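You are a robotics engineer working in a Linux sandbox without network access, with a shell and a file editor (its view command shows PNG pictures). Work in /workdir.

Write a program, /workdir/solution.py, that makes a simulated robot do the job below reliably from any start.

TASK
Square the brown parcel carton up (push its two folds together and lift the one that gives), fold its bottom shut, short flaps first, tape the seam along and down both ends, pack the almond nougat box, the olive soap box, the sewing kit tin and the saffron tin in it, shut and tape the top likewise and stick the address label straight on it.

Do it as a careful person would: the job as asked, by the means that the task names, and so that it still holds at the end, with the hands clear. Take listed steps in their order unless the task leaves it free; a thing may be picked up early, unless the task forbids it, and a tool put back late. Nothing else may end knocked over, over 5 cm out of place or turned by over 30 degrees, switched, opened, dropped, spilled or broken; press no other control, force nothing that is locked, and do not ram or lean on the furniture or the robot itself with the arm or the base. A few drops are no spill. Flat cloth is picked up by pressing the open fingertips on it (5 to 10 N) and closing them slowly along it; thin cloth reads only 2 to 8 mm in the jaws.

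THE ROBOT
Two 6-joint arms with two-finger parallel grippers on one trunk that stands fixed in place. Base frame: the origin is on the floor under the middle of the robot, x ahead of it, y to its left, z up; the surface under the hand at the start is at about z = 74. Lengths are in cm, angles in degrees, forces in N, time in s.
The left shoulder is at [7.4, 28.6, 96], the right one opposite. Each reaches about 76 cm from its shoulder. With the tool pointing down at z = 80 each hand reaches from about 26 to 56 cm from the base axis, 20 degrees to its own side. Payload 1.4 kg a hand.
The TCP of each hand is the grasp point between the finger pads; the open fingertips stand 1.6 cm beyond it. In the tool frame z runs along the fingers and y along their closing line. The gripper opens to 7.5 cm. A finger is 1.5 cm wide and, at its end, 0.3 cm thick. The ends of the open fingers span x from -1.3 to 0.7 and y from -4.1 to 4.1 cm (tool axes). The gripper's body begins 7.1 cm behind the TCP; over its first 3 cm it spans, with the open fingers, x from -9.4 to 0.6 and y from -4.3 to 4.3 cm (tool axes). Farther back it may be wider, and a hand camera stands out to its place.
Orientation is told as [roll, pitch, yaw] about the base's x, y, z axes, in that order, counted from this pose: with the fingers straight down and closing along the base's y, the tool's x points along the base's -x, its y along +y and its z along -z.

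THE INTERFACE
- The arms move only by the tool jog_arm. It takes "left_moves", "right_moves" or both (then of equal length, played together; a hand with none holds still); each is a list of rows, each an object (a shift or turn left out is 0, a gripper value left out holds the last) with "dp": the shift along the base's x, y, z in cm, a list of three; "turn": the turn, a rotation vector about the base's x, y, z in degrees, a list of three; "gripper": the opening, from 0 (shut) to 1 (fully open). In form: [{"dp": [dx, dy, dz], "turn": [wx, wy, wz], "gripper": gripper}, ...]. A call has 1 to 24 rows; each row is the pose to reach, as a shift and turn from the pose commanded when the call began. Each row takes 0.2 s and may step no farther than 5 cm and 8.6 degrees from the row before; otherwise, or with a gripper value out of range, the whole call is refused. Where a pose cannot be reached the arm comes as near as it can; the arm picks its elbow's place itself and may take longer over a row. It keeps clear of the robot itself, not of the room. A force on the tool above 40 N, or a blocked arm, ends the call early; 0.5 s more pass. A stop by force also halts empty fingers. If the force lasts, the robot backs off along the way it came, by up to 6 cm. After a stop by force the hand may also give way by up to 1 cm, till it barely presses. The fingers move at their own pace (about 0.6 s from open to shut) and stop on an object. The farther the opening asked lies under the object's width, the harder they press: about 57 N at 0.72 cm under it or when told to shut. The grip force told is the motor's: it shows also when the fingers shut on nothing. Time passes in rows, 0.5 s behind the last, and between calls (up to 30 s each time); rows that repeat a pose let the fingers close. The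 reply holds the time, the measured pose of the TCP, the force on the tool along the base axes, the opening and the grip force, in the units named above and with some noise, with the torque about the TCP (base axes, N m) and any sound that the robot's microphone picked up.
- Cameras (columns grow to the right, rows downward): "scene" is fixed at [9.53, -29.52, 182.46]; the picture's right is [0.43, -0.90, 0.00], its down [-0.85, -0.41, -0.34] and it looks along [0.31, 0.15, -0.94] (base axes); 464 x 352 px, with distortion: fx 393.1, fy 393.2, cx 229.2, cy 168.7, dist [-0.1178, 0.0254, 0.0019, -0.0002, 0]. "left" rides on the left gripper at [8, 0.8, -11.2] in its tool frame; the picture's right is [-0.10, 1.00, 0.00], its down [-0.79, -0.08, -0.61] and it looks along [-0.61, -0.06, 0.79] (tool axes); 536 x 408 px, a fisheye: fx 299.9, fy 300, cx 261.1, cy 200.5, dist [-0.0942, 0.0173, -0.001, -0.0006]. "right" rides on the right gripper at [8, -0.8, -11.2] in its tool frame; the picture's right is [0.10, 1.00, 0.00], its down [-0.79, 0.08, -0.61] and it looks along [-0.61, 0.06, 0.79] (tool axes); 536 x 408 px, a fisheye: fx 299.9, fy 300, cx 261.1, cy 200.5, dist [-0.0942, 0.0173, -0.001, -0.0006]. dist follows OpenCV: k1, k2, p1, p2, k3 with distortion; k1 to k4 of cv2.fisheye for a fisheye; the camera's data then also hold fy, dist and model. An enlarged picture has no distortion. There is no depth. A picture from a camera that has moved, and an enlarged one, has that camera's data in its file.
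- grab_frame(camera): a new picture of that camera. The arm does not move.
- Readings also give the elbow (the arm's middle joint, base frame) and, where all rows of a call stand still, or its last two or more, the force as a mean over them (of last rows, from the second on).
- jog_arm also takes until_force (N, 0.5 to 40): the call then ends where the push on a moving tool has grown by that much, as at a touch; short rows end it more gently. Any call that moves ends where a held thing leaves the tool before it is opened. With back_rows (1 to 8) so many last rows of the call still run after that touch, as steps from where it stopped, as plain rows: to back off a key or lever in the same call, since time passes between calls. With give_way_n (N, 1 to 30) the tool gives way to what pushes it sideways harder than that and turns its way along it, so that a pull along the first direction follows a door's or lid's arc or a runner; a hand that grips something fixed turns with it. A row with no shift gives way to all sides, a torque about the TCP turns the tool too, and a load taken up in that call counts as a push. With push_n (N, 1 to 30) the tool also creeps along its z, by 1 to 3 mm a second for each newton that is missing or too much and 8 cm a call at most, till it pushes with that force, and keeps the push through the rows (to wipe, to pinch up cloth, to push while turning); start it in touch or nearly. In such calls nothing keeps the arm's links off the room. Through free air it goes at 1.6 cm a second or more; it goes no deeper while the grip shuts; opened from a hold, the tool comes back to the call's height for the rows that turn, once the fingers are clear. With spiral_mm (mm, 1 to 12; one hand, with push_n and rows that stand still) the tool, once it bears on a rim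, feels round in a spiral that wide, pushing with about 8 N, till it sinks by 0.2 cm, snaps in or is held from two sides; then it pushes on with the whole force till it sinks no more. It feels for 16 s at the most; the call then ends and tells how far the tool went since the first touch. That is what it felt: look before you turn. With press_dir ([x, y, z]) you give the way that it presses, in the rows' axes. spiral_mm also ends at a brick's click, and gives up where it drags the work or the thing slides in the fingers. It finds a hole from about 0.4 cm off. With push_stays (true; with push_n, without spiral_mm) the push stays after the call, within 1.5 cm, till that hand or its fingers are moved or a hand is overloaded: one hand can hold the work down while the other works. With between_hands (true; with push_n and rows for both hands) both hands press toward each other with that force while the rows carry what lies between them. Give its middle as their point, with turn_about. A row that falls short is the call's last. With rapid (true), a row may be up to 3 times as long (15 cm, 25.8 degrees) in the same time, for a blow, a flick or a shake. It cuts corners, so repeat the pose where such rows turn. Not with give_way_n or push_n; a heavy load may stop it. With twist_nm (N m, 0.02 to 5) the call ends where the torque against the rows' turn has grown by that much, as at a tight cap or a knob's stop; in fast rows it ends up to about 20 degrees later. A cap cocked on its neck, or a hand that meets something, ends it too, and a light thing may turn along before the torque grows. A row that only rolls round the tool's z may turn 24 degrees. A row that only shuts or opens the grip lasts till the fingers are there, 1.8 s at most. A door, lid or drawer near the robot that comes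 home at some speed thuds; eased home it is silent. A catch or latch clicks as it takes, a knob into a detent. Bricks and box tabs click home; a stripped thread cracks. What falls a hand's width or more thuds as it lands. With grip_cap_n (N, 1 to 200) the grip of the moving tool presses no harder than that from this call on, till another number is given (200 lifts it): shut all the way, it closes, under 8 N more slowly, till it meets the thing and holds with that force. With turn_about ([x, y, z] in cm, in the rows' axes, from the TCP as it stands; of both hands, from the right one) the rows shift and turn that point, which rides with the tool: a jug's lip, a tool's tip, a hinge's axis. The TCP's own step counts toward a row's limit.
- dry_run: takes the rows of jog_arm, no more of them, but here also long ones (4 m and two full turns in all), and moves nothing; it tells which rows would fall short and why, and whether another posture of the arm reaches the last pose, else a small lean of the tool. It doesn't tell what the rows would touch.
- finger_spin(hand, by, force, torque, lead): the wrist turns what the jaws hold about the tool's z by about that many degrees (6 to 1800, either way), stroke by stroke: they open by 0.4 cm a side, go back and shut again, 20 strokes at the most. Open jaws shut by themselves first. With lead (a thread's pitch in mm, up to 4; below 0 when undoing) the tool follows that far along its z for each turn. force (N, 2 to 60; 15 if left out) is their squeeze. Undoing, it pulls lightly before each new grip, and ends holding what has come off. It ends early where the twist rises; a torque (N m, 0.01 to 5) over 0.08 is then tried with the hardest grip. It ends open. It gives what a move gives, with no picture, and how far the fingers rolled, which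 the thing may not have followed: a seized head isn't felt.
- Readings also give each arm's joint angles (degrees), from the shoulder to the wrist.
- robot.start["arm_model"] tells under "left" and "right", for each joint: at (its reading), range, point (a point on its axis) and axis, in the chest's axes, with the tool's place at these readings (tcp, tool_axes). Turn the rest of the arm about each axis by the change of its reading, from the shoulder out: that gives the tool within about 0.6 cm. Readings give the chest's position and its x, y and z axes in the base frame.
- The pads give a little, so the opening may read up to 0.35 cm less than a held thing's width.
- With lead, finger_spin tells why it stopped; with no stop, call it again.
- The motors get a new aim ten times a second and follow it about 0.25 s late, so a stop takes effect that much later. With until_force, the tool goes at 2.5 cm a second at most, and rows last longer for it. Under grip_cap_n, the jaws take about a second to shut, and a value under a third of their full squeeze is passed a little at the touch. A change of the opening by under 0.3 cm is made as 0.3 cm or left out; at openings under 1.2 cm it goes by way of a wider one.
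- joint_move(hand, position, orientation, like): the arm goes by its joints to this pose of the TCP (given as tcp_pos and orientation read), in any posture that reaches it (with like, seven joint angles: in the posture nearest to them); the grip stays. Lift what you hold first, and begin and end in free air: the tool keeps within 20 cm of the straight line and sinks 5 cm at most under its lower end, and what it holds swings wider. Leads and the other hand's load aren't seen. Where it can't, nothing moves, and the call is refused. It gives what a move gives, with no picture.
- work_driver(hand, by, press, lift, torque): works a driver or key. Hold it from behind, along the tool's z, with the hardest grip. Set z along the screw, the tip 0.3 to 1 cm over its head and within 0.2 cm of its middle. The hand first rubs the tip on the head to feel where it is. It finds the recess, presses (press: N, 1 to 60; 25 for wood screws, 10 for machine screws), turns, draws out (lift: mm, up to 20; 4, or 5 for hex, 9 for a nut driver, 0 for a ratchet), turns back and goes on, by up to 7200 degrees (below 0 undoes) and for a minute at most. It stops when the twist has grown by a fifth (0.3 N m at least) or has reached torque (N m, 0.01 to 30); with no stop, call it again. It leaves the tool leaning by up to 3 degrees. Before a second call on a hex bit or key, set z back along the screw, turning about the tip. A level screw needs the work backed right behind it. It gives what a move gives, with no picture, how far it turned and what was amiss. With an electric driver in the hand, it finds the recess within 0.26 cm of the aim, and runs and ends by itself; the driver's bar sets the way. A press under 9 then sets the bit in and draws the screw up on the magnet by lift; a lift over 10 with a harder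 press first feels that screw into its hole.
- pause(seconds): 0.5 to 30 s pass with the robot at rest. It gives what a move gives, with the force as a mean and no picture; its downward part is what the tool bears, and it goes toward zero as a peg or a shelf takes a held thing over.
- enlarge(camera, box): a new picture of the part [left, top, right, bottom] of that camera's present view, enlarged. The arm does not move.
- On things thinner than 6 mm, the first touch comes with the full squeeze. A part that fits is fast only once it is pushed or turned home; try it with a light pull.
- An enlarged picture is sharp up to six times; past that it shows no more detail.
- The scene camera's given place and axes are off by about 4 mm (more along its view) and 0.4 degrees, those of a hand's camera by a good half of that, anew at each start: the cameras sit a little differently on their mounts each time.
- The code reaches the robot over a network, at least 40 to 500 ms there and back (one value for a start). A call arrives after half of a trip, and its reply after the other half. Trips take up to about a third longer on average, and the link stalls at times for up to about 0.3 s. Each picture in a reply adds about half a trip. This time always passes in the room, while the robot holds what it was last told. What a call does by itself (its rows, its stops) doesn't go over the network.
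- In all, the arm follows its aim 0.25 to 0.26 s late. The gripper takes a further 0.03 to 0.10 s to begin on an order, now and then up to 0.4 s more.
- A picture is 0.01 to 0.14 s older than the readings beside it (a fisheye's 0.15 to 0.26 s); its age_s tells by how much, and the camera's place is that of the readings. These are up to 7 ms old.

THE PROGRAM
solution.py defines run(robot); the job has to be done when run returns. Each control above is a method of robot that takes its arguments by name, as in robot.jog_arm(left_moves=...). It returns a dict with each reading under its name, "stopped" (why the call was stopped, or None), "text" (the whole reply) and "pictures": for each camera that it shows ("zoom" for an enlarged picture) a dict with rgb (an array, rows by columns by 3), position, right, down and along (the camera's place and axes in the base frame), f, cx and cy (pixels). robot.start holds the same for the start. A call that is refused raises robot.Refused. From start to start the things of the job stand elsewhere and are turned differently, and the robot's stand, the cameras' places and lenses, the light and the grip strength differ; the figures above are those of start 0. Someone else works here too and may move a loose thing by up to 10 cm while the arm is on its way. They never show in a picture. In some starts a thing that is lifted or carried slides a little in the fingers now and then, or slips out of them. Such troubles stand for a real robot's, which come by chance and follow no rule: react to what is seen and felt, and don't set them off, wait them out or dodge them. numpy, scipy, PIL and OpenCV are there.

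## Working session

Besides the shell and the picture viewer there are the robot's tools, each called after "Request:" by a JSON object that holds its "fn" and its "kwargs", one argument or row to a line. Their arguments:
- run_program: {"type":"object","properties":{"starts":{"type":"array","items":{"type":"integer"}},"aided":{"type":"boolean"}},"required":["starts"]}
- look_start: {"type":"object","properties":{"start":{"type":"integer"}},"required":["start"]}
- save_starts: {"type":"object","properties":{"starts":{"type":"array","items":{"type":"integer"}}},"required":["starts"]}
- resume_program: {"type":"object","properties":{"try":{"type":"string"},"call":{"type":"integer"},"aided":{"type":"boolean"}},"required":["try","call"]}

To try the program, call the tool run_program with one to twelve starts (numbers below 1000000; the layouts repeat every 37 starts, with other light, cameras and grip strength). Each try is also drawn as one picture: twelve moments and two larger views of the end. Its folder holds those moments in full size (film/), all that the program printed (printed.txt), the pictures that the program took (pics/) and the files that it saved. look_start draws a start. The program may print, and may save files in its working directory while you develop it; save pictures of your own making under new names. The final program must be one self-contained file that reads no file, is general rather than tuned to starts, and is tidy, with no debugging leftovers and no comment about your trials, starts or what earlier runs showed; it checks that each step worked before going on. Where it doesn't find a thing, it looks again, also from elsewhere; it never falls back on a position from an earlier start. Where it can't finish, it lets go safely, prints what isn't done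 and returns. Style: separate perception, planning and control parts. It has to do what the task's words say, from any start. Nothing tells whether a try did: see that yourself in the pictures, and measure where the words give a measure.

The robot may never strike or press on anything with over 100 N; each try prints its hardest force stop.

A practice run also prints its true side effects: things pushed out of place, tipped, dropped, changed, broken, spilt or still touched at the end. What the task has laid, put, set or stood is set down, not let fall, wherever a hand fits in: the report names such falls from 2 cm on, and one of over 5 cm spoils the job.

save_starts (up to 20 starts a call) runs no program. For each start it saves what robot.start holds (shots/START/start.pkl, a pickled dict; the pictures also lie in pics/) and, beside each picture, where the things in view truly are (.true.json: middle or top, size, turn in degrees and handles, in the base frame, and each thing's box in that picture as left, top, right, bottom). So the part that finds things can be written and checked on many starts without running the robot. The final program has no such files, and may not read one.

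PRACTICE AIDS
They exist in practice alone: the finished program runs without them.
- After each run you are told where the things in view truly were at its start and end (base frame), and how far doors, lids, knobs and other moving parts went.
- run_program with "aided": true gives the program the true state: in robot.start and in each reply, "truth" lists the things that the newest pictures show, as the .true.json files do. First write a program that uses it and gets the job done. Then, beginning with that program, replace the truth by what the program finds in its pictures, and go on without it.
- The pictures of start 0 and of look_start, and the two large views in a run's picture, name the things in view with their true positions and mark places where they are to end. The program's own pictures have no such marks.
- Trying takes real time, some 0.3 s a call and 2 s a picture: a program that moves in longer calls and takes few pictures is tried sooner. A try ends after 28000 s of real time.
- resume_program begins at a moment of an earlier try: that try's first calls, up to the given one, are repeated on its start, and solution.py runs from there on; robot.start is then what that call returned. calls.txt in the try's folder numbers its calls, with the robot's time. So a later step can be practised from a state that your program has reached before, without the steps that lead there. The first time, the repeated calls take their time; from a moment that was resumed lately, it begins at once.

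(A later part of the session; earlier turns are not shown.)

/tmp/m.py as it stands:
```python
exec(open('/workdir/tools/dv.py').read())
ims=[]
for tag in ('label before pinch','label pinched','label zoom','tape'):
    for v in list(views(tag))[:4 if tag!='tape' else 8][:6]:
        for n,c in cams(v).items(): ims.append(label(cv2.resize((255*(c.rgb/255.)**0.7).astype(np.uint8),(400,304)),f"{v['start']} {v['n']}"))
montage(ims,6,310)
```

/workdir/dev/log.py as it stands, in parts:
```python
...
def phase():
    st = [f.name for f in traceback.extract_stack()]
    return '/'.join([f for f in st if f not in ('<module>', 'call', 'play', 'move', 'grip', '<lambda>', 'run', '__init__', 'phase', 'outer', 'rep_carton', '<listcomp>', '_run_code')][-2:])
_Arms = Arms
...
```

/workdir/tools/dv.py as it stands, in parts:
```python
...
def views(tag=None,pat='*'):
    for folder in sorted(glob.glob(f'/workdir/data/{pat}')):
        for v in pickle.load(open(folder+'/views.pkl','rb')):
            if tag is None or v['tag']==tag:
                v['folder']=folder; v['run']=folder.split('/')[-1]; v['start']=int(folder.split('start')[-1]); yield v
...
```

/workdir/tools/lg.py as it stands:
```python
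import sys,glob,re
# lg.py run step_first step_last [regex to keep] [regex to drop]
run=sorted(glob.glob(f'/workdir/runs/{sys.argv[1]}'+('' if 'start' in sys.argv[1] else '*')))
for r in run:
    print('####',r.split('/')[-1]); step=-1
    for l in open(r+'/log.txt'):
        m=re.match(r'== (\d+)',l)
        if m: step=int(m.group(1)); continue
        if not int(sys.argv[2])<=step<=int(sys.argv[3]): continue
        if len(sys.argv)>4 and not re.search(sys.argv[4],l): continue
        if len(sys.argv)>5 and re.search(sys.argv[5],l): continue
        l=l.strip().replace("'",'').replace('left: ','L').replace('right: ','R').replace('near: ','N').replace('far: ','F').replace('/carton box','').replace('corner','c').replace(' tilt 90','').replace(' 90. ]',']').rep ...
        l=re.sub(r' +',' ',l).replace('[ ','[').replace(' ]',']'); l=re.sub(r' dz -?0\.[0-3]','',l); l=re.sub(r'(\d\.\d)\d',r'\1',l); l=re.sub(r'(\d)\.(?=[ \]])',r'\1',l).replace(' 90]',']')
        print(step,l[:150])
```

```bash
cd /workdir; ls runs | tail -5; cat > tools/keep.sh <<'EOF'
#!/bin/bash
# keep.sh run : copy pictures and records to data/
cd /workdir; for d in runs/$1_start*; do n=data/$(basename $d); mkdir -p $n; cp -r $d/pics $d/views.pkl $d/calls.txt $n/; done
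EOF
chmod +x tools/keep.sh; tools/keep.sh 134; df -h /workdir | tail -1; python3 tools/lg.py 134_start44 0 11
```

```text
133_start9
134_start35
134_start41
134_start44
134_start54
/dev/vda        252G  3.2G   78G   4% /
#### 134_start44
0 [1] bounds edge 26.2 leaflet [84.0,-32.2]
0 [3] find flat [46.6,-3.5] 0 err [0.6,0.5,0.0] 0
0 [5] flat flat [46.5,-4.0] 0 err [0.5,-0.0,0.0] 0
0 [9] flat flat [46.5,-3.7] 0 err [0.5,0.3,0.0] 0
0 [10] calibrate [-0.4,0.1,0.0]
0 [13] find gun [49.6,26.9] 0 err [0.2,0.4,0.0] 0
0 [13] bounds edge 25.6 leaflet [83.7,-32.2]
0 [14] find label [50.5,42.7] 0 err [-0.0,0.2,0.0] 0
0 [15] find nougat [60.5,-43.0] -1 err [0.1,0.7,0.0] -0
0 [15] find soap [39.2,-30.5] -88 err [0.2,0.7,0.0] -0
0 [15] find kit [51.4,-29.9] -74 err [0.2,0.6,0.0] -2
0 [15] find tin [36.5,-46.0] 82 err [0.1,0.7,0.0] 0
0 [15] goods clutter 5
1 [17] flat flat [46.1,-3.6] 0 err [0.1,0.4,0.0] 0
1 [30] carton _run_module_as_main [43.8,3.0,3.3,0.0] moved [0.8,3.2,3.3] err [0.1,0.5,0.4] c 93/93.6 tilt 0 {L0,F0}
2 [43] carton fold_bottom [43.0,2.4,-46.6,90.0] moved [1.0,0.4,-0.6] err [0.1,0.3,0.6] c 89/88.8 {N1,L0,R0}
2 [52] carton fold_bottom [43.8,3.3,-47.8,90.0] moved [0.8,0.9,-1.2] err [-0.1,0.6,0.8] c 87/86.9 {N1,L0,R21}
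2 [61] carton fold_bottom [44.1,3.9,-49.0,90.0] moved [0.3,0.5,-1.2] err [-0.2,0.4,3.3] c 84/84.0 {N-1,L22,R21}
2 [74] carton _run_module_as_main [44.4,4.1,-47.5,90.0] moved [0.2,0.2,1.5] err [-0.2,0.3,1.6] c 87/87.7 {N-2,L100,R103}
2 [85] carton _run_module_as_main [44.6,4.2,-47.5,90.0] moved [0.2,0.1,0.0] err [0.1,0.5,1.0] c 87/88.1 {N-2,L90,R103,F25}
2 [96] carton _run_module_as_main [44.8,4.2,-49.0,90.0] moved [0.2,0.0,-1.5] err [-0.0,0.6,0.6] c 89/87.8 {N25,L90,R103,F25}
2 [105] carton fold_bottom [45.1,4.1,-49.0,90.0] moved [0.3,-0.2,0.0] err [-0.0,0.6,0.3] c 90/88.4 {N53,L90,R103,F53}
2 [112] carton settle [42.5,2.5,-45.4,90.0] moved [0.5,0.5,0.6] err [-0.0,0.5,0.8] c 89/88.2 {N53,L90,R103,F53}
3 [114] close_look gun [49.8,27.5] 5 err [0.4,0.9,0.0] 5
3 [116] close_look gun [49.5,27.4] 6 err [0.1,0.8,0.0] 6
3 [122] gun_grip [-9.7,-1.7,-1.3] [0.0,-3.7,0.5] true [-11.8,-1.4,-1.4] [-0.4,-7.8,-6.0] roller err [1.4,-2.5,2.8]
3 [128] sight_gun [-11.0,-1.5,-0.4] [-0.6,-6.6,-6.1] true [-11.6,-2.5,-1.3] [-0.2,-7.6,-3.4] roller err [-0.1,0.4,0.5]
3 [130] sight_gun [-11.2,-2.2,-0.5] [1.0,-6.4,-7.9] true [-11.0,-3.3,-1.1] [-0.2,-7.7,-2.5] roller err [0.4,0.3,-1.1]
3 [139] sight_gun [-11.0,-2.3,-0.4] [1.5,-6.7,-7.6] true [-11.1,-3.2,-1.0] [-0.3,-8.3,-3.7] roller err [0.6,0.4,-0.4]
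3 [141] sight_gun [-11.6,-2.2,-0.6] [1.3,-7.2,-5.5] true [-11.7,-2.4,-1.2] [-0.4,-8.3,-6.0] roller err [-0.4,-0.2,0.1]
3 [143] sight_gun [-11.6,-2.1,-0.8] [-0.2,-6.2,-5.8] true [-11.6,-1.5,-1.4] [-0.5,-7.1,-7.8] roller err [-0.3,-0.1,-0.1]
3 SHORT 145 last_wall/roll left row 6 (row 6: the arm would meet the other arm; short by 0.6 cm and 0.0 degrees)
3 HEARD 149 last_wall/roll snap
3 [163] carton tape_seam [42.2,2.5,-46.2,90.0] moved [-0.2,0.0,-0.8] err [0.0,0.5,0.5] c 88/88.1 {N90,L90,R102,F89}
3 [167] taped () True
3 [170] find gun [52.5,27.0] 0 no truth
4 [178] carton turn_over [46.4,3.0,-25.5,0.0] moved [0.1,0.5,-2.4] err [0.0,0.5,0.1] c 90/88.0 tilt 0 {F1,L0,N1,R0} {F90}
4 [178] bottom_up () False
4 [190] carton turn_over [42.0,1.8,-48.8,90.0] moved [0.0,-0.2,0.1] err [-0.0,0.6,-1.0] c 90/88.0 {N1,L0,R0} {N88}
5 [192] close_look nougat [60.6,-43.2] -1 err [0.2,0.5,0.0] 0
5 [194] close_look nougat [60.5,-42.9] -1 err [0.1,0.8,0.0] -0
5 [201] packed True [(nougat,[-3.8,0.8,-3.3],1)]
6 [203] close_look soap [39.1,-31.0] -88 err [0.1,0.2,0.0] -0
6 [205] close_look soap [39.0,-31.2] -87 err [0.0,0.0,0.0] 1
6 [213] packed True [(nougat,[-3.7,0.8,-3.1],1),(soap,[4.3,1.4,-3.0],4)]
7 [216] close_look kit [51.3,-30.5] -72 err [0.1,-0.0,0.0] -1
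7 [218] close_look kit [51.5,-30.5] -71 err [0.3,-0.0,0.0] -0
7 [225] packed True [(nougat,[-3.8,0.8,-3.3],1),(soap,[4.2,1.4,-2.8],4),(kit,[-3.3,1.6,-0.7],1)]
8 [227] close_look tin [36.7,-47.0] 82 err [0.3,-0.3,0.0] -0
8 [229] close_look tin [36.5,-47.1] 83 err [0.1,-0.4,0.0] 0
8 [236] packed True [(nougat,[-3.8,0.8,-3.3],1),(soap,[4.2,1.4,-2.8],4),(kit,[-3.3,1.6,-0.7],1),(tin,[3.9,2.1,0.2],4)]
9 [239] carton _run_module_as_main [42.0,2.2,-48.6,90.0] moved [0.0,0.5,0.3] err [0.2,0.8,-0.7] c 90/88.0 {N1,L0,R0} {N88}
9 [248] carton fold_top [42.8,2.5,-54.2,90.0] moved [0.8,0.2,-5.6] err [-0.2,0.9,-0.8] c 90/90 {N1,R22,L0} {N89}
9 [257] carton fold_top [43.0,4.1,-63.4,90.0] moved [0.2,1.6,-9.2] err [0.5,1.0,-0.5] c 90/88.0 {N1,R22,L22} {N89}
9 [264] carton settle [42.6,2.6,-51.8,90.0] moved [0.6,0.6,-2.9] err [0.4,1.0,-0.6] c 90/90 {N1,L22,R21} {N89}
9 [278] carton _run_module_as_main [42.4,2.3,-51.8,90.0] moved [-0.2,-0.2,0.0] err [0.0,0.7,-0.4] c 90/88.0 {L112,N1,F1,R98} {L90,N89,F90}
9 [290] carton _run_module_as_main [42.9,1.8,-54.1,90.0] moved [0.5,-0.5,-2.2] err [0.1,0.6,-0.3] c 90/88.0 {L112,N1,F24,R98} {L90,N89,F90}
9 [302] carton _run_module_as_main [42.2,3.1,-52.6,90.0] moved [-0.7,1.3,1.5] err [-0.0,0.4,-0.4] c 90/90 {N24,L88,R98,F20} {N89}
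9 [311] carton fold_top [42.1,3.1,-52.6,90.0] moved [-0.1,0.0,0.0] err [-0.2,0.4,-0.4] c 90/90 {N53,L89,R98,F53} {N90}
10 [313] close_look gun [52.6,27.4] 5 err [0.4,0.9,0.0] 5
10 [315] close_look gun [52.2,27.2] 5 err [0.0,0.6,0.0] 5
10 [321] gun_grip [-10.8,-1.7,-1.2] [0.0,0.0,0.0] true [-10.6,-1.3,-1.2] [0.1,1.5,-6.6] roller err [-0.4,-2.6,-0.2]
10 [327] sight_gun [-10.7,-2.5,-0.6] [-0.2,2.0,-4.9] true [-10.3,-2.5,-1.1] [0.0,1.6,-3.1] roller err [0.4,0.7,-0.5]
10 [329] sight_gun [-9.9,-3.0,-0.7] [1.5,2.3,-7.9] true [-9.6,-3.2,-0.9] [0.1,2.3,-2.6] roller err [0.8,1.0,-1.7]
10 HEARD 345 return_gun/travel snap
10 [355] carton tape_seam [42.4,3.1,-52.6,90.0] moved [0.2,0.0,0.0] err [0.1,0.5,-0.3] c 90/90 {N90,L90,R98,F90} {N90}
10 [355] taped () False
10 [356] find gun [49.3,26.9] 0 err [0.2,0.4,0.0] 0
10 [358] close_look gun [49.5,27.3] 5 err [0.4,0.8,0.0] 4
10 [360] close_look gun [49.1,27.2] 5 err [0.0,0.7,0.0] 4
10 [366] gun_grip [-8.8,-1.7,-1.2] [0.1,3.6,0.3] true [-10.8,-1.4,-1.4] [0.0,0.8,-6.2] roller err [0.5,-2.5,2.5]
10 [372] sight_gun [-9.7,-1.6,-0.6] [0.5,2.5,-5.3] true [-10.3,-2.3,-1.2] [0.1,1.7,-3.9] roller err [-0.3,0.1,0.6]
10 [374] sight_gun [-9.8,-2.0,-0.8] [1.0,2.1,-8.0] true [-9.7,-3.1,-1.1] [0.0,1.8,-2.6] roller err [0.4,0.6,-1.0]
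10 [384] sight_gun [-9.3,-1.8,-0.4] [0.2,2.4,-7.3] true [-9.8,-3.0,-1.0] [0.0,1.4,-3.2] roller err [0.4,0.4,0.1]
10 [386] sight_gun [-9.8,-2.2,-0.5] [-0.3,2.1,-6.7] true [-10.4,-2.6,-1.2] [0.0,0.8,-5.0] roller err [0.2,0.3,0.6]
10 [388] sight_gun [-10.2,-2.4,-0.7] [-1.4,2.8,-5.9] true [-10.6,-1.7,-1.2] [0.2,2.8,-7.3] roller err [-0.6,0.3,0.4]
10 HEARD 394 last_wall/roll snap,rip,snap
10 [408] carton tape_seam [42.2,3.1,-52.9,90.0] moved [-0.1,0.0,-0.3] err [-0.0,0.5,-0.6] c 90/90 dz -0.4 {N90,L90,R98,F90} {N90}
10 [412] taped () True
10 [415] find gun [52.1,27.1] -0 err [0.2,0.4,0.0] -0
11 [422] carton turn_parcel [43.7,3.9,-3.2,90.0] moved [1.4,0.7,-8.2] err [-0.1,0.5,-0.3] c 90/88.0 {L90,N90,F90} {L90}
11 [424] close_look label [50.8,43.2] 5 err [0.3,0.7,0.0] 5
11 [431] held_label [2.6,1.5,0.0] [0.0,0.0,9.7]
11 [447] carton _run_module_as_main [43.7,3.9,-3.2,90.0] moved [0.0,0.0,0.0] err [-0.1,0.5,-0.3] c 90/88.0 {L90,N90,F90} {L90}
11 [448] stuck_label [-4.8,0.3,5.8] -1 true [-4.6,-0.1,5.1] -1 tilt 0
11 == done [448] t1437
```

```bash
cd /workdir; sed -i "s/'phase', 'outer'/'phase', '_run_module_as_main', 'outer'/" dev/log.py; python3 tools/lg.py 134_start41 0 11 | cut -c1-135; python3 tools/lg.py 134_start35 0 11 . 'find (nougat|soap|kit|tin)|close_look (nougat|soap|kit|tin)|packed|^2 ' | cut -c1-135
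```

```text
#### 134_start41
0 [1] bounds edge 16.0 leaflet [65.1,-34.1]
0 [3] find flat [32.1,-16.6] -16 err [0.0,-1.5,0.0] 0
0 [5] flat flat [32.1,-16.7] -16 err [0.0,-1.6,0.0] 0
0 [8] flat flat [32.3,-15.8] -16 err [0.2,-0.7,0.0] 0
0 [10] calibrate [0.1,-0.5,0.0]
0 [13] find gun [40.5,12.6] -2 err [0.5,-2.3,0.0] 0
0 [13] bounds edge 16.0 leaflet [70.5,-31.8]
0 [14] find label [50.5,29.1] 20 err [0.1,-2.6,0.0] -0
0 [15] find nougat [46.7,-54.3] -69 err [0.0,-1.5,0.0] -1
0 [15] find soap [35.0,-50.4] 0 err [0.0,-1.6,0.0] -1
0 [15] find kit [25.0,-44.4] -16 err [0.1,-1.7,0.0] -0
0 [15] find tin [53.7,-37.6] -28 err [-0.0,-1.8,0.0] -3
0 [15] goods clutter 2
1 [17] flat flat [32.3,-16.3] -15 err [0.2,-1.1,0.0] 1
1 [31] carton _run_module_as_main [42.3,-15.5,-0.8,0.0] moved [0.3,0.7,-0.8] err [0.6,-1.7,-0.2] c 92/93.7 tilt 0 {R0,L0,F0}
2 [44] carton fold_bottom [42.7,-6.1,-47.8,90.0] moved [1.7,-1.1,1.2] err [0.3,-1.7,-0.8] c 88/91.6 {N0,L0,R0}
2 [55] carton fold_bottom [43.2,-5.9,-49.0,90.0] moved [0.5,0.2,-1.2] err [0.3,-1.6,-0.3] c 90/90.4 {N0,L0,R20}
2 [66] carton fold_bottom [43.2,-6.4,-49.3,90.0] moved [0.0,-0.5,-0.3] err [0.3,-1.7,1.0] c 88/88.4 {N0,L23,R20}
2 [79] carton _run_module_as_main [42.2,-7.3,-49.9,90.0] moved [-1.0,-0.9,-0.6] err [-0.1,-2.1,0.8] c 88/87.7 {N0,L104,R104}
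2 [90] carton _run_module_as_main [43.4,-7.8,-49.9,90.0] moved [1.2,-0.5,0.0] err [0.3,-1.5,-0.4] c 90/90.1 {N0,L94}
2 [101] carton _run_module_as_main [43.4,-8.8,-48.7,90.0] moved [-0.0,-0.9,1.2] err [-0.1,-2.2,0.8] c 88/87.7 {N24,L94}
2 [108] carton settle [40.2,-5.7,-50.5,90.0] moved [-0.8,-0.7,-1.5] err [-0.0,-1.8,0.8] c 90/88.1 {N24,L94,R98}
2 [118] carton fold_bottom [41.4,-7.0,-50.5,90.0] moved [1.1,-1.3,0.0] err [0.1,-1.8,0.8] c 84/88.0 {N53,L94,R98}
3 [120] close_look gun [40.2,13.8] -0 err [0.2,-1.1,0.0] 2
3 [122] close_look gun [40.0,14.5] 2 err [0.0,-0.3,0.0] 3
3 [125] close_look gun [40.3,14.0] 1 err [0.3,-0.8,0.0] 2
3 [127] close_look gun [40.2,14.3] 1 err [0.2,-0.5,0.0] 2
3 [130] close_look gun [40.3,14.0] 1 err [0.3,-0.8,0.0] 2
3 [132] close_look gun [39.6,14.6] 3 err [-0.4,-0.2,0.0] 4
3 [138] gun_grip [-10.8,-1.7,-1.2] [0.0,0.0,0.0] true [-11.4,-0.9,-1.2] [0.1,3.0,-2.8] roller err [-1.4,-0.5,0.2]
3 [145] sight_gun [-12.2,-1.6,-3.2] [2.4,3.3,-1.2] true [-11.0,-2.5,-1.8] [-0.0,3.8,0.6] roller err [0.9,-1.1,-1.1]
3 [147] sight_gun [-11.3,-1.8,-4.1] [3.6,5.6,0.6] true [-9.7,-3.5,-2.1] [-0.1,6.1,1.6] roller err [-0.1,-2.8,-0.4]
3 STOP 156 return_gun/travel stopped in row 24 (left hand): the arm was blocked; the commanded pose is now the measured one
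3 [168] carton tape_seam [44.6,-8.3,-61.5,90.0] moved [3.3,-1.3,-11.0] err [0.4,-1.9,-0.2] c 88/90 {N53,L94}
3 [168] taped () False
3 [169] find gun [39.8,12.5] 2 err [0.4,-2.2,0.0] 0
3 [176] carton settle [40.8,-5.5,-48.4,90.0] moved [-0.2,-0.5,0.6] err [0.4,-1.6,0.8] c 86/87.7 {N53,L94,R98}
3 [178] close_look gun [39.6,13.6] 3 err [0.2,-1.2,0.0] 1
3 [180] close_look gun [39.5,14.1] 6 err [0.1,-0.5,0.0] 3
3 [183] close_look gun [39.7,13.8] 6 err [0.3,-0.8,0.0] 3
3 [185] close_look gun [39.4,14.0] 7 err [-0.1,-0.4,0.0] 3
3 [188] close_look gun [39.5,13.5] 6 err [0.0,-0.9,0.0] 2
3 [190] close_look gun [39.2,13.9] 8 err [-0.3,-0.4,0.0] 3
3 [193] close_look gun [39.6,13.4] 7 err [0.1,-0.9,0.0] 2
3 [195] close_look gun [39.4,13.7] 7 err [-0.1,-0.6,0.0] 2
3 [198] close_look gun [39.6,13.4] 7 err [0.1,-0.9,0.0] 2
3 [200] close_look gun [39.9,13.9] 7 err [0.4,-0.4,0.0] 2
3 [206] gun_grip [-9.2,-1.8,-1.7] [0.2,5.0,-0.2] true [-12.1,-0.7,-1.2] [0.1,1.4,-4.2] roller err [0.8,-0.7,3.7]
3 [212] sight_gun [-12.0,-0.7,-3.6] [2.3,1.3,-1.2] true [-11.7,-2.5,-2.0] [-0.0,1.0,0.7] roller err [0.6,-2.0,-0.5]
3 [214] sight_gun [-12.1,-1.1,-4.3] [3.8,3.7,0.0] true [-10.4,-3.5,-2.3] [-0.1,4.3,2.2] roller err [-0.1,-2.9,-0.4]
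3 [223] sight_gun [-11.7,-1.6,-3.7] [4.5,2.5,1.1] true [-10.9,-3.3,-1.9] [-0.0,1.8,1.0] roller err [0.3,-2.9,-0.1]
3 [225] sight_gun [-11.8,-0.9,-3.2] [3.9,1.3,-1.0] true [-11.9,-2.3,-1.7] [0.0,0.4,-1.7] roller err [0.2,-2.7,-0.1]
3 [227] sight_gun [-11.2,-0.6,-3.3] [2.1,1.2,-2.3] true [-12.0,-1.1,-1.4] [0.1,1.5,-4.3] roller err [-0.0,-2.4,-0.2]
3 SHORT 229 last_wall/roll left row 6 (row 6: the arm would meet the other arm; short by 0.9 cm and 0.0 degrees)
3 SHORT 235 park/travel right row 12 (row 12: the arm would meet the other arm; short by 0.7 cm and 2.0 degrees)
3 SHORT 236 park/travel right row 1 (row 1: the arm would meet the other arm; short by 2.2 cm and 5.0 degrees)
3 SHORT 237 park/travel right row 1 (row 1: the arm would meet the other arm; short by 2.1 cm and 5.0 degrees)
3 FAILED 237 Failure(an arm cannot get to where it is needed) travel:1571 < park:1559 < back_off:2338 < tape_seam:2321 < run:2611
#### 134_start35
0 [1] bounds edge 29.8 leaflet [88.2,-26.8]
0 [3] find flat [47.0,3.8] -18 err [-0.8,0.3,0.0] 1
0 [6] flat flat [47.0,3.7] -18 err [-0.8,0.2,0.0] 1
0 [10] flat flat [46.9,3.7] -19 err [-0.9,0.2,0.0] 0
0 [12] calibrate [1.0,-0.1,0.0]
0 [15] find gun [65.9,37.7] 6 no truth
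0 [15] bounds edge 30.7 leaflet [89.1,-26.8]
0 [16] find label [52.9,54.7] 4 err [0.1,0.3,0.0] -0
0 [17] goods clutter 3
1 [19] flat flat [47.8,3.4] -19 err [0.0,-0.1,0.0] 0
1 [32] carton _run_module_as_main [43.8,3.4,1.5,0.0] moved [0.8,3.6,1.5] err [0.3,0.1,0.4] c 94/93.6 tilt 0 {L0,F0,N1}
2 [45] carton fold_bottom [44.8,2.8,-46.8,90.0] moved [0.8,0.8,-0.8] err [0.2,0.0,0.3] c 90/89.9 {N1,L0,R0,F1}
2 [54] carton fold_bottom [45.1,3.2,-47.0,90.0] moved [0.3,0.4,-0.3] err [0.2,0.0,0.2] c 90/88.5 {N1,L0,R21,F1}
2 [63] carton fold_bottom [45.4,3.5,-47.4,90.0] moved [0.3,0.3,-0.3] err [0.3,0.2,1.5] c 86/86.4 {N0,L22,R21,F1}
2 [76] carton _run_module_as_main [45.5,3.7,-46.5,90.0] moved [0.1,0.2,0.9] err [0.2,0.0,1.0] c 88/87.7 {N-2,L95,R101,F-2}
2 [86] carton _run_module_as_main [45.5,3.7,-46.2,90.0] moved [0.0,0.0,0.3] err [0.2,-0.0,1.5] c 88/88.3 {N-2,L90,R101,F25}
2 [97] carton _run_module_as_main [45.5,3.9,-46.2,90.0] moved [0.0,0.3,0.0] err [0.2,0.0,1.0] c 88/87.7 {N25,L90,R101,F24}
2 [105] carton fold_bottom [45.5,3.7,-46.2,90.0] moved [0.0,-0.2,0.0] err [0.1,-0.0,1.0] c 90/88.0 {N53,L90,R101,F53}
3 [107] close_look gun [65.8,38.2] 9 err [0.3,0.7,0.0] 3
3 [109] close_look gun [65.6,38.2] 9 err [0.1,0.7,0.0] 3
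3 [115] gun_grip [-8.6,-1.6,-1.6] [0.1,6.8,-0.1] true [-9.6,-1.7,-0.6] [0.2,5.6,-4.2] roller err [1.2,-1.6,1.7]
3 [121] sight_gun [-9.3,-2.0,-0.8] [-0.8,5.0,-3.1] true [-9.8,-1.9,-0.5] [0.1,5.3,-3.0] roller err [0.2,0.0,0.4]
3 [123] sight_gun [-9.7,-2.2,-0.9] [-0.1,5.1,-3.2] true [-9.8,-2.1,-0.8] [0.1,4.5,-3.3] roller err [0.4,-0.1,0.0]
3 [132] sight_gun [-9.5,-2.1,-0.8] [-0.2,5.1,-4.3] true [-9.6,-2.1,-0.5] [0.1,5.4,-2.7] roller err [0.5,0.4,-0.2]
3 [134] sight_gun [-9.6,-2.0,-0.9] [-1.0,4.9,-3.0] true [-9.6,-1.9,-0.7] [0.2,4.8,-4.0] roller err [-0.1,-0.3,0.1]
3 [136] sight_gun [-9.6,-2.4,-1.0] [-0.2,4.9,-3.3] true [-9.7,-1.8,-0.7] [0.2,5.3,-4.8] roller err [0.0,-0.2,0.1]
3 HEARD 142 last_wall/roll snap
3 [157] carton tape_seam [45.5,4.0,-46.2,90.0] moved [0.0,0.2,0.0] err [0.2,0.2,1.3] c 88/88.0 {N90,L90,R101,F90}
3 [161] taped () True
3 [164] find gun [67.9,38.5] 7 no truth
4 [172] carton turn_over [50.3,4.0,-22.0,0.0] moved [0.8,0.0,1.1] err [-0.2,0.4,0.4] c 90/88.0 tilt 0 {F1,L0,R0,N1} {}
4 [172] bottom_up () False
4 [184] carton turn_over [44.2,2.4,-49.3,90.0] moved [0.1,0.4,-0.3] err [0.1,0.0,-0.9] c 90/90 dz -0.4 {N1,L0,R0} {N90}
9 [235] carton _run_module_as_main [44.2,2.4,-48.7,90.0] moved [0.0,0.0,0.6] err [0.1,0.0,-0.3] c 90/90 dz -0.4 {N1,L0,R0} {N90}
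9 [244] carton fold_top [44.9,2.6,-50.9,90.0] moved [0.8,0.2,-2.2] err [0.2,0.1,-0.5] c 90/90 dz -0.4 {N1,R20,L0} {N90}
9 [253] carton fold_top [44.9,3.4,-56.0,90.0] moved [0.0,0.8,-5.0] err [0.5,0.2,-1.0] c 90/88.0 dz -0.4 {N1,R20,L21} {N90}
9 [259] carton settle [44.6,2.7,-49.9,90.0] moved [0.5,0.7,-0.9] err [0.5,0.4,-0.8] c 90/90 dz -0.4 {N1,L21,R20} {N90}
9 [274] carton _run_module_as_main [44.6,2.7,-49.9,90.0] moved [0.0,0.0,0.0] err [0.4,0.4,-0.7] c 90/88.0 {L111,F1,N1,R99} {L90,F90,N90
9 [286] carton _run_module_as_main [45.0,2.0,-51.8,90.0] moved [0.5,-0.7,-2.0] err [0.1,0.1,-1.0] c 90/88.0 {L110,N1,F24,R99} {L90,N90,
9 [298] carton _run_module_as_main [44.2,3.0,-49.3,90.0] moved [-0.8,1.0,2.5] err [0.0,-0.0,-0.7] c 90/88.0 dz -0.4 {N24,L88,R99,F20} {
9 [307] carton fold_top [44.2,3.0,-49.3,90.0] moved [0.0,0.0,0.0] err [0.0,-0.0,-0.7] c 90/88.0 dz -0.4 {N53,L89,R98,F53} {N90}
10 [309] close_look gun [67.8,38.9] 9 err [0.3,0.7,0.0] 3
10 [311] close_look gun [67.8,38.8] 9 err [0.3,0.6,0.0] 3
10 [317] gun_grip [-10.8,-1.7,-1.2] [0.0,0.0,0.0] true [-9.5,-1.9,-0.6] [0.1,2.1,-3.7] roller err [0.4,-1.7,-1.2]
10 [323] sight_gun [-10.3,-2.9,-0.8] [-0.2,1.9,-3.8] true [-9.4,-1.9,-0.6] [0.1,2.4,-3.1] roller err [0.9,0.8,-1.0]
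10 [325] sight_gun [-9.5,-3.0,-0.9] [0.4,2.4,-5.5] true [-9.4,-2.1,-0.8] [0.1,2.1,-3.2] roller err [1.0,0.6,-1.4]
10 HEARD 330 tape_seam/back_off snap
10 STOP 341 tape_seam/return_gun stopped in row 18 (left hand): the arm was blocked; the commanded pose is now the measured one
10 [346] carton tape_seam [44.2,3.0,-49.3,90.0] moved [0.0,0.0,0.0] err [0.0,0.0,-0.5] c 90/90 dz -0.4 {N90,L90,R98,F89} {N90}
10 [346] taped () False
10 [358] find RAISED
10 FAILED 358 Failure(the gun is nowhere to be seen) find:1672 < outer:2570 < tape_seam:2327 < run:2611
```

```bash
cd /workdir; python3 tools/lg.py 134_start54 0 11 . '^2 ' | cut -c1-145; cat tools/tr.py; cat tools/m.py
```

```text
#### 134_start54
0 [1] bounds edge 35.5 leaflet [93.3,-36.4]
0 [3] find flat [49.0,-12.1] 11 err [-0.4,1.1,0.0] 0
0 [5] flat flat [49.1,-12.1] 12 err [-0.3,1.1,0.0] 1
0 [9] flat flat [49.1,-12.3] 12 err [-0.3,0.9,0.0] 1
0 [11] calibrate [0.9,-1.5,0.0]
0 [14] find gun [60.6,18.4] -1 no truth
0 [14] bounds edge 36.1 leaflet [94.5,-37.9]
0 [15] find label [62.4,37.7] -17 err [0.6,-0.1,0.0] -0
0 [16] find nougat [46.2,-45.7] 82 err [0.7,-0.5,0.0] 0
0 [16] find soap [61.8,-38.6] 41 err [0.7,-0.5,0.0] 0
0 [16] find kit [70.0,-50.0] 84 err [0.6,-0.5,0.0] 0
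0 [16] find tin [70.5,-26.1] 24 err [0.8,-0.3,0.0] -2
0 [16] goods clutter 4
1 [18] flat flat [50.0,-13.7] 12 err [0.6,-0.5,0.0] 1
1 [34] carton _run_module_as_main [43.8,-3.4,0.0,0.0] moved [0.8,0.8,0.0] err [0.6,-0.5,0.6] c 94/93.6 tilt 0 {L0,F0,R0}
2 [46] carton fold_bottom [50.2,-6.2,-50.2,90.0] moved [3.2,-1.2,-1.2] err [0.8,-0.5,-0.3] c 92/91.2 {N0,R0}
2 [55] carton fold_bottom [47.0,-4.7,-52.2,90.0] moved [1.5,-0.2,-3.9] err [0.6,-0.4,0.5] c 89/88.8 {N0,R0,L0}
2 [64] carton fold_bottom [48.2,-4.0,-51.5,90.0] moved [1.2,0.7,0.8] err [0.7,-0.5,0.6] c 89/90 {N0,L0,R21}
2 [75] carton fold_bottom [48.7,-4.2,-52.4,90.0] moved [0.5,-0.2,-0.9] err [0.5,-0.3,2.2] c 86/90 {N0,L22,R21}
2 [90] carton _run_module_as_main [47.5,-3.6,-44.5,90.0] moved [-1.2,0.5,7.9] err [0.5,-0.6,1.3] c 87/87.7 {N-2,L104,R104}
2 [99] carton _run_module_as_main [48.2,-4.0,-44.5,90.0] moved [0.7,-0.4,0.0] err [0.6,-0.7,0.9] c 87/87.7 {N-1,L97}
2 [108] carton fold_bottom [51.4,-1.8,-51.5,90.0] moved [3.2,2.2,-7.0] err [0.6,-0.5,1.4] c 86/90 {N-1,R100,L97}
2 [119] carton _run_module_as_main [53.2,-3.7,-53.6,90.0] moved [1.7,-1.9,-2.1] err [0.4,-0.7,-0.5] c 89/90 {N26}
2 [125] carton settle [47.4,-4.8,-47.8,90.0] moved [0.4,0.2,1.2] err [0.5,-0.6,0.4] c 89/89.0 {N26,L97,R100}
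2 [134] carton fold_bottom [48.4,-5.8,-48.6,90.0] moved [1.0,-1.0,-0.8] err [0.6,-0.6,0.1] c 90/90.5 {N53,L97}
2 [139] carton settle [47.4,-4.8,-48.7,90.0] moved [0.4,0.2,0.3] err [0.6,-0.5,-0.3] c 90/90.7 {N53,L97,R100}
3 [141] close_look gun [60.4,18.3] -4 err [0.5,-0.4,0.0] 2
3 [143] close_look gun [59.8,18.6] -4 err [-0.1,-0.1,0.0] 2
3 [149] gun_grip [-10.8,-1.7,-1.2] [0.0,0.0,0.0] true [-10.6,-1.4,-1.3] [0.0,0.6,-3.4] roller err [-0.4,-1.2,-0.1]
3 [154] sight_gun [-10.4,-2.3,-2.5] [0.4,0.9,-1.7] true [-10.3,-2.3,-1.5] [0.0,1.1,-0.2] roller err [1.1,-0.3,-0.2]
3 [156] sight_gun [-9.5,-2.7,-2.2] [1.3,2.0,-3.9] true [-9.3,-3.3,-1.3] [-0.0,2.2,0.7] roller err [1.2,-0.2,-1.1]
3 [166] sight_gun [-9.3,-2.3,-2.2] [2.1,1.3,-3.0] true [-9.7,-3.1,-1.2] [0.0,1.2,-0.3] roller err [1.1,-0.5,0.1]
3 [168] sight_gun [-10.1,-2.2,-2.4] [0.7,0.2,-3.2] true [-10.5,-2.3,-1.4] [0.0,0.6,-2.4] roller err [0.7,-0.5,0.4]
3 [170] sight_gun [-10.3,-1.7,-2.6] [-0.7,1.2,-3.5] true [-10.7,-1.0,-1.4] [0.1,1.7,-4.8] roller err [0.4,-0.9,0.4]
3 SHORT 172 last_wall/roll left row 7 (row 7: the arm would meet the other arm; short by 0.4 cm and 0.0 degrees)
3 HEARD 175 lay/roll snap,rip,rip
3 HEARD 176 last_wall/roll snap
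3 [191] carton tape_seam [47.8,-4.8,-51.4,90.0] moved [0.4,-0.1,-2.7] err [0.7,-0.4,0.1] c 88/90.7 {N90,L97,R100}
3 [194] taped () True
3 [196] find gun [59.6,18.0] -6 no truth
4 [204] carton turn_over [53.9,-5.9,-25.0,0.0] moved [2.1,-1.1,0.8] err [0.2,-0.2,0.0] c 90/90 tilt 0 {F0,L0} {}
4 [204] bottom_up () False
4 [216] carton turn_over [47.1,-6.1,-57.4,90.0] moved [0.1,-1.1,-5.4] err [0.5,-0.4,0.3] c 90/90 dz -0.5 {N0,R0} {}
4 [223] carton settle [47.6,-5.0,-50.8,90.0] moved [0.5,0.0,1.2] err [0.5,-0.5,0.5] c 90/90 dz -0.5 {N0,R0} {}
5 [225] close_look nougat [46.8,-50.7] 87 err [0.6,0.1,0.0] 4
5 [227] close_look nougat [47.6,-53.3] 87 err [1.3,-1.8,0.0] 3
5 [229] close_look nougat [47.3,-53.3] 88 err [1.0,-1.8,0.0] 4
5 [231] close_look nougat [46.0,-53.0] 89 err [-0.3,-1.5,0.0] 4
5 [238] packed True [(nougat,[-3.1,1.4,-3.2],1)]
6 [240] close_look soap [62.7,-40.1] 43 err [1.6,-2.0,0.0] 2
6 [242] close_look soap [61.9,-40.0] 43 err [0.8,-1.9,0.0] 2
6 [244] close_look soap [61.2,-39.5] 42 err [0.1,-1.4,0.0] 1
6 [252] packed True [(nougat,[-2.6,1.4,-3.4],0),(soap,[4.0,-1.1,-3.1],3)]
7 [254] close_look kit UNSEEN
7 [256] find kit [70.0,-50.0] 84 err [0.6,-0.5,0.0] 0
7 [259] close_look kit [77.1,-50.9] 2 err [7.7,-1.4,0.0] -82
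7 STOP 260 hover/travel stopped in row 13 (right hand): the force on the tool passed its limit at 40 N (the readings are from after th
7 SHORT 260 hover/travel right row 13 (row 13: the arm is stretched; short by 2.4 cm and 7.0 degrees)
7 STOP 261 hover/travel stopped in row 9 (right hand): the force on the tool passed its limit at 40 N (the readings are from after the
7 STOP 262 hover/travel stopped in row 4 (right hand): the force on the tool passed its limit at 40 N (the readings are from after the
7 FAILED 262 Failure(an arm cannot get to where it is needed) travel:1571 < hover:2139 < pick:2152 < pack:2354 < <lambda>:2426 < run:2611
exec(open('/tmp/lib.py').read())
# tr.py run first last [hands] [c]
run=sorted(glob.glob(f'/workdir/runs/{sys.argv[1]}'+('' if 'start' in sys.argv[1] else '*')))[-1]; TR=pickle.load(open(run+'/trace.pkl','rb'))
hs=[h for h in HANDS if h[0] in (sys.argv[4] if len(sys.argv)>4 else 'lr')]
for e in TR:
    if int(sys.argv[2])<=e['n']<=int(sys.argv[3]):
        C=np.eye(4)
        if len(sys.argv)>5: C=shifted(inv(Carton(*e['room']['carton']).T),-5.05*EZ)
        s=f"[{e['n']}] t{e['t']:.0f} {e['phase'].split('/')[-1][:10]}"
        for h in hs:
            T,A=C@e['at'][h],C@e['aim'][h]; f=lambda v:','.join(f'{x:.1f}' for x in v); g=lambda v:','.join(f'{x:.0f}' for x in v)
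            s+=f" | {h[0]} tip {f(apply(T,(-.3,0,1.6)))} cmd {f(apply(A,(-.3,0,1.6)))} z({f(T[:3,2])}) F {g(C[:3,:3]@e['F'][h])} o{e['opening'][h]}"
        print(s)
import sys,glob
from PIL import Image
# m.py run cols width names...
run=sorted(glob.glob(f'/workdir/runs/{sys.argv[1]}'+('' if 'start' in sys.argv[1] else '*')))[-1]; cols=int(sys.argv[2]); w=int(sys.argv[3]); h=int(w*.76)
F=[]
for n in sys.argv[4:]:
    pat,_,sl=n.partition('@'); L=sorted(glob.glob(f'{run}/{pat}' if '/' in pat else f'{run}/pics/*{pat}*.png'))
    F+= L if not sl else ([L[int(sl)]] if ':' not in sl else L[slice(*[int(v) if v else None for v in sl.split(':')])])
W=Image.new('RGB',(w*cols,h*((len(F)+cols-1)//cols)))
for k,f in enumerate(F): W.paste(Image.open(f).convert('RGB').resize((w,h),Image.LANCZOS),(w*(k%cols),h*(k//cols)))
W.save('/workdir/v/m.png'); print([f.split('/')[-1] for f in F])
```

```bash
cd /workdir; cat tools/lib.py; cp tools/lib.py /tmp/lib.py; grep -n "UPRIGHT_GRIP\|^OVER_FIRST\|^ABOVE\|^BEFORE\|^UP_FIRST\|^MIDWAY\|^ON_" prog/d_strokes.py | head
```

```text
import pickle,json,glob,sys,os
for f in ('a_geom','b_things','c_see','d_plan','d_strokes','e_control','f_eyes','g_job'):
    if os.path.exists(f'/workdir/prog/{f}.py'): exec(compile(open(f'/workdir/prog/{f}.py').read(),f'/workdir/prog/{f}.py','exec'))
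np.set_printoptions(suppress=True, linewidth=200, precision=2)
def truth1(s,pat='*'):
    T={}
    for f in sorted(glob.glob(f'/workdir/shots/{s}/pics/{pat}.true.json')):
        d=json.load(open(f)); d=d if isinstance(d,list) else d.get('things',d)
        T.update({t['name'].replace('brown parcel carton ',''):t for t in d})
    return T
def truth(s):
    T={}
    if s%37==3: T['red tape gun']=dict(centre=[55.,32.5,76.9],yaw=0.)
    for k in range(s%37,200,37): T.update(truth1(k))
    T.update(truth1(s))
    return T
def start_of(s): return pickle.load(open(f'/workdir/shots/{s}/start.pkl','rb'))
def scene_of(s): return Camera(start_of(s)['pictures']['scene'])
BOUNDS={22:(17,47,57,14),10:(21,58,64.7,17),15:(19,48,60,14),35:(30,63,75,27)}
def bounds(s): return BOUNDS.get(s%37) or pickle.load(open(f'/workdir/prog/bounds/b{s%37}.pkl','rb'))
def layout(s,room=None):
    T=truth(s); room=room or Room(); room.near_edge,left,foot,end=bounds(s)
    g=T['red tape gun']; l=T['address label']; c=T['inside']; yaw=c['yaw']+90
    room.put('flat',level(*(np.r_[c['top'][:2],74]+4.5*heading(yaw)-8.5*heading(yaw+90)),yaw))
    room.put('gun',level(*g['centre'],g['yaw'])); room.put('label',level(*l['centre'],l['yaw']+90))
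    room.things.update(wall=[span((-40,left+.5,60),(120,90,170))],leaflet=leaflet_blocks(foot,end))
    room.things['rest']=[block(level(*t['centre'],t['yaw']),t['size']) for k,t in T.items() if 'size' in t and 'centre' in t and t['centre'][1]<-20 and k not in GOODS and 'leaflet' not in k and t['centre'][2]<85]
    for k in GOODS: room.put(k,level(*T[k]['centre'],T[k]['yaw']))
    return room
def why(body,q,room,without=(),balls=None):
    lim=np.minimum(q-JOINT_LOW,JOINT_HIGH-q); B=body.at_joints(q); T=arm_frames(body.hand,q)[-1]; out=[]
    items=[(k,b) for k,bs in room.things.items() if k not in without for b in bs]+([(f'c{i}',b) for i,b in enumerate(room.carton.blocks(without))] if room.carton is not None and 'carton' not in without else [])
    g,k,b=min(((Obstacles([b]).gap(B),k,b) for k,b in items),key=lambda e:e[0]); o=Obstacles([b]); i=np.argmin([o.gap(B[i:i+1]) for i in range(len(B))])
    return f'{g:.1f} {k}{np.round(apply(inv(T),B[i,:3])).astype(int).tolist()}'.replace(', ',',')
272:UPRIGHT_GRIP = pose((-10.8, -1.7, -1.2), rot(EY, -9))
282:OVER_FIRST, ABOVE_FIRST = (-END - 1, 0, ON_TOP, -5, 0, 7), (-END, -3, FIRST_WALL, -43, 0, 2.5)
283:BEFORE_FIRST, ON_FIRST = (-END, 5.5, FIRST_WALL, -44, 0, 2.5), (-END, 5.5, FIRST_WALL, -44, 5)
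284:UP_FIRST_WALL = [(-END, 0.5, FIRST_WALL, -43, 5), (-END, -1, FIRST_WALL, -42, 4.5), (-END, -2.8, FIRST_WALL, -38, 3)]
288:BEFORE_LAST = (END, 3.2, LAST_WALL, 47, 0, 2)
352:        self.taping, self.arm = Obstacles(room.blocks(("carton", "gun"))), gun_arm(UPRIGHT_GRIP)
361:            yield margin(self.arm, [(seam_station(carton, *station)[0] @ UPRIGHT_GRIP, self.taping)]) - 0.5
362:            yield reach("left", rolling(carton, UPRIGHT_GRIP, *station)) / 3
365:        sweep = gun_sweep(carton, UPRIGHT_GRIP, ends[3:6])
```

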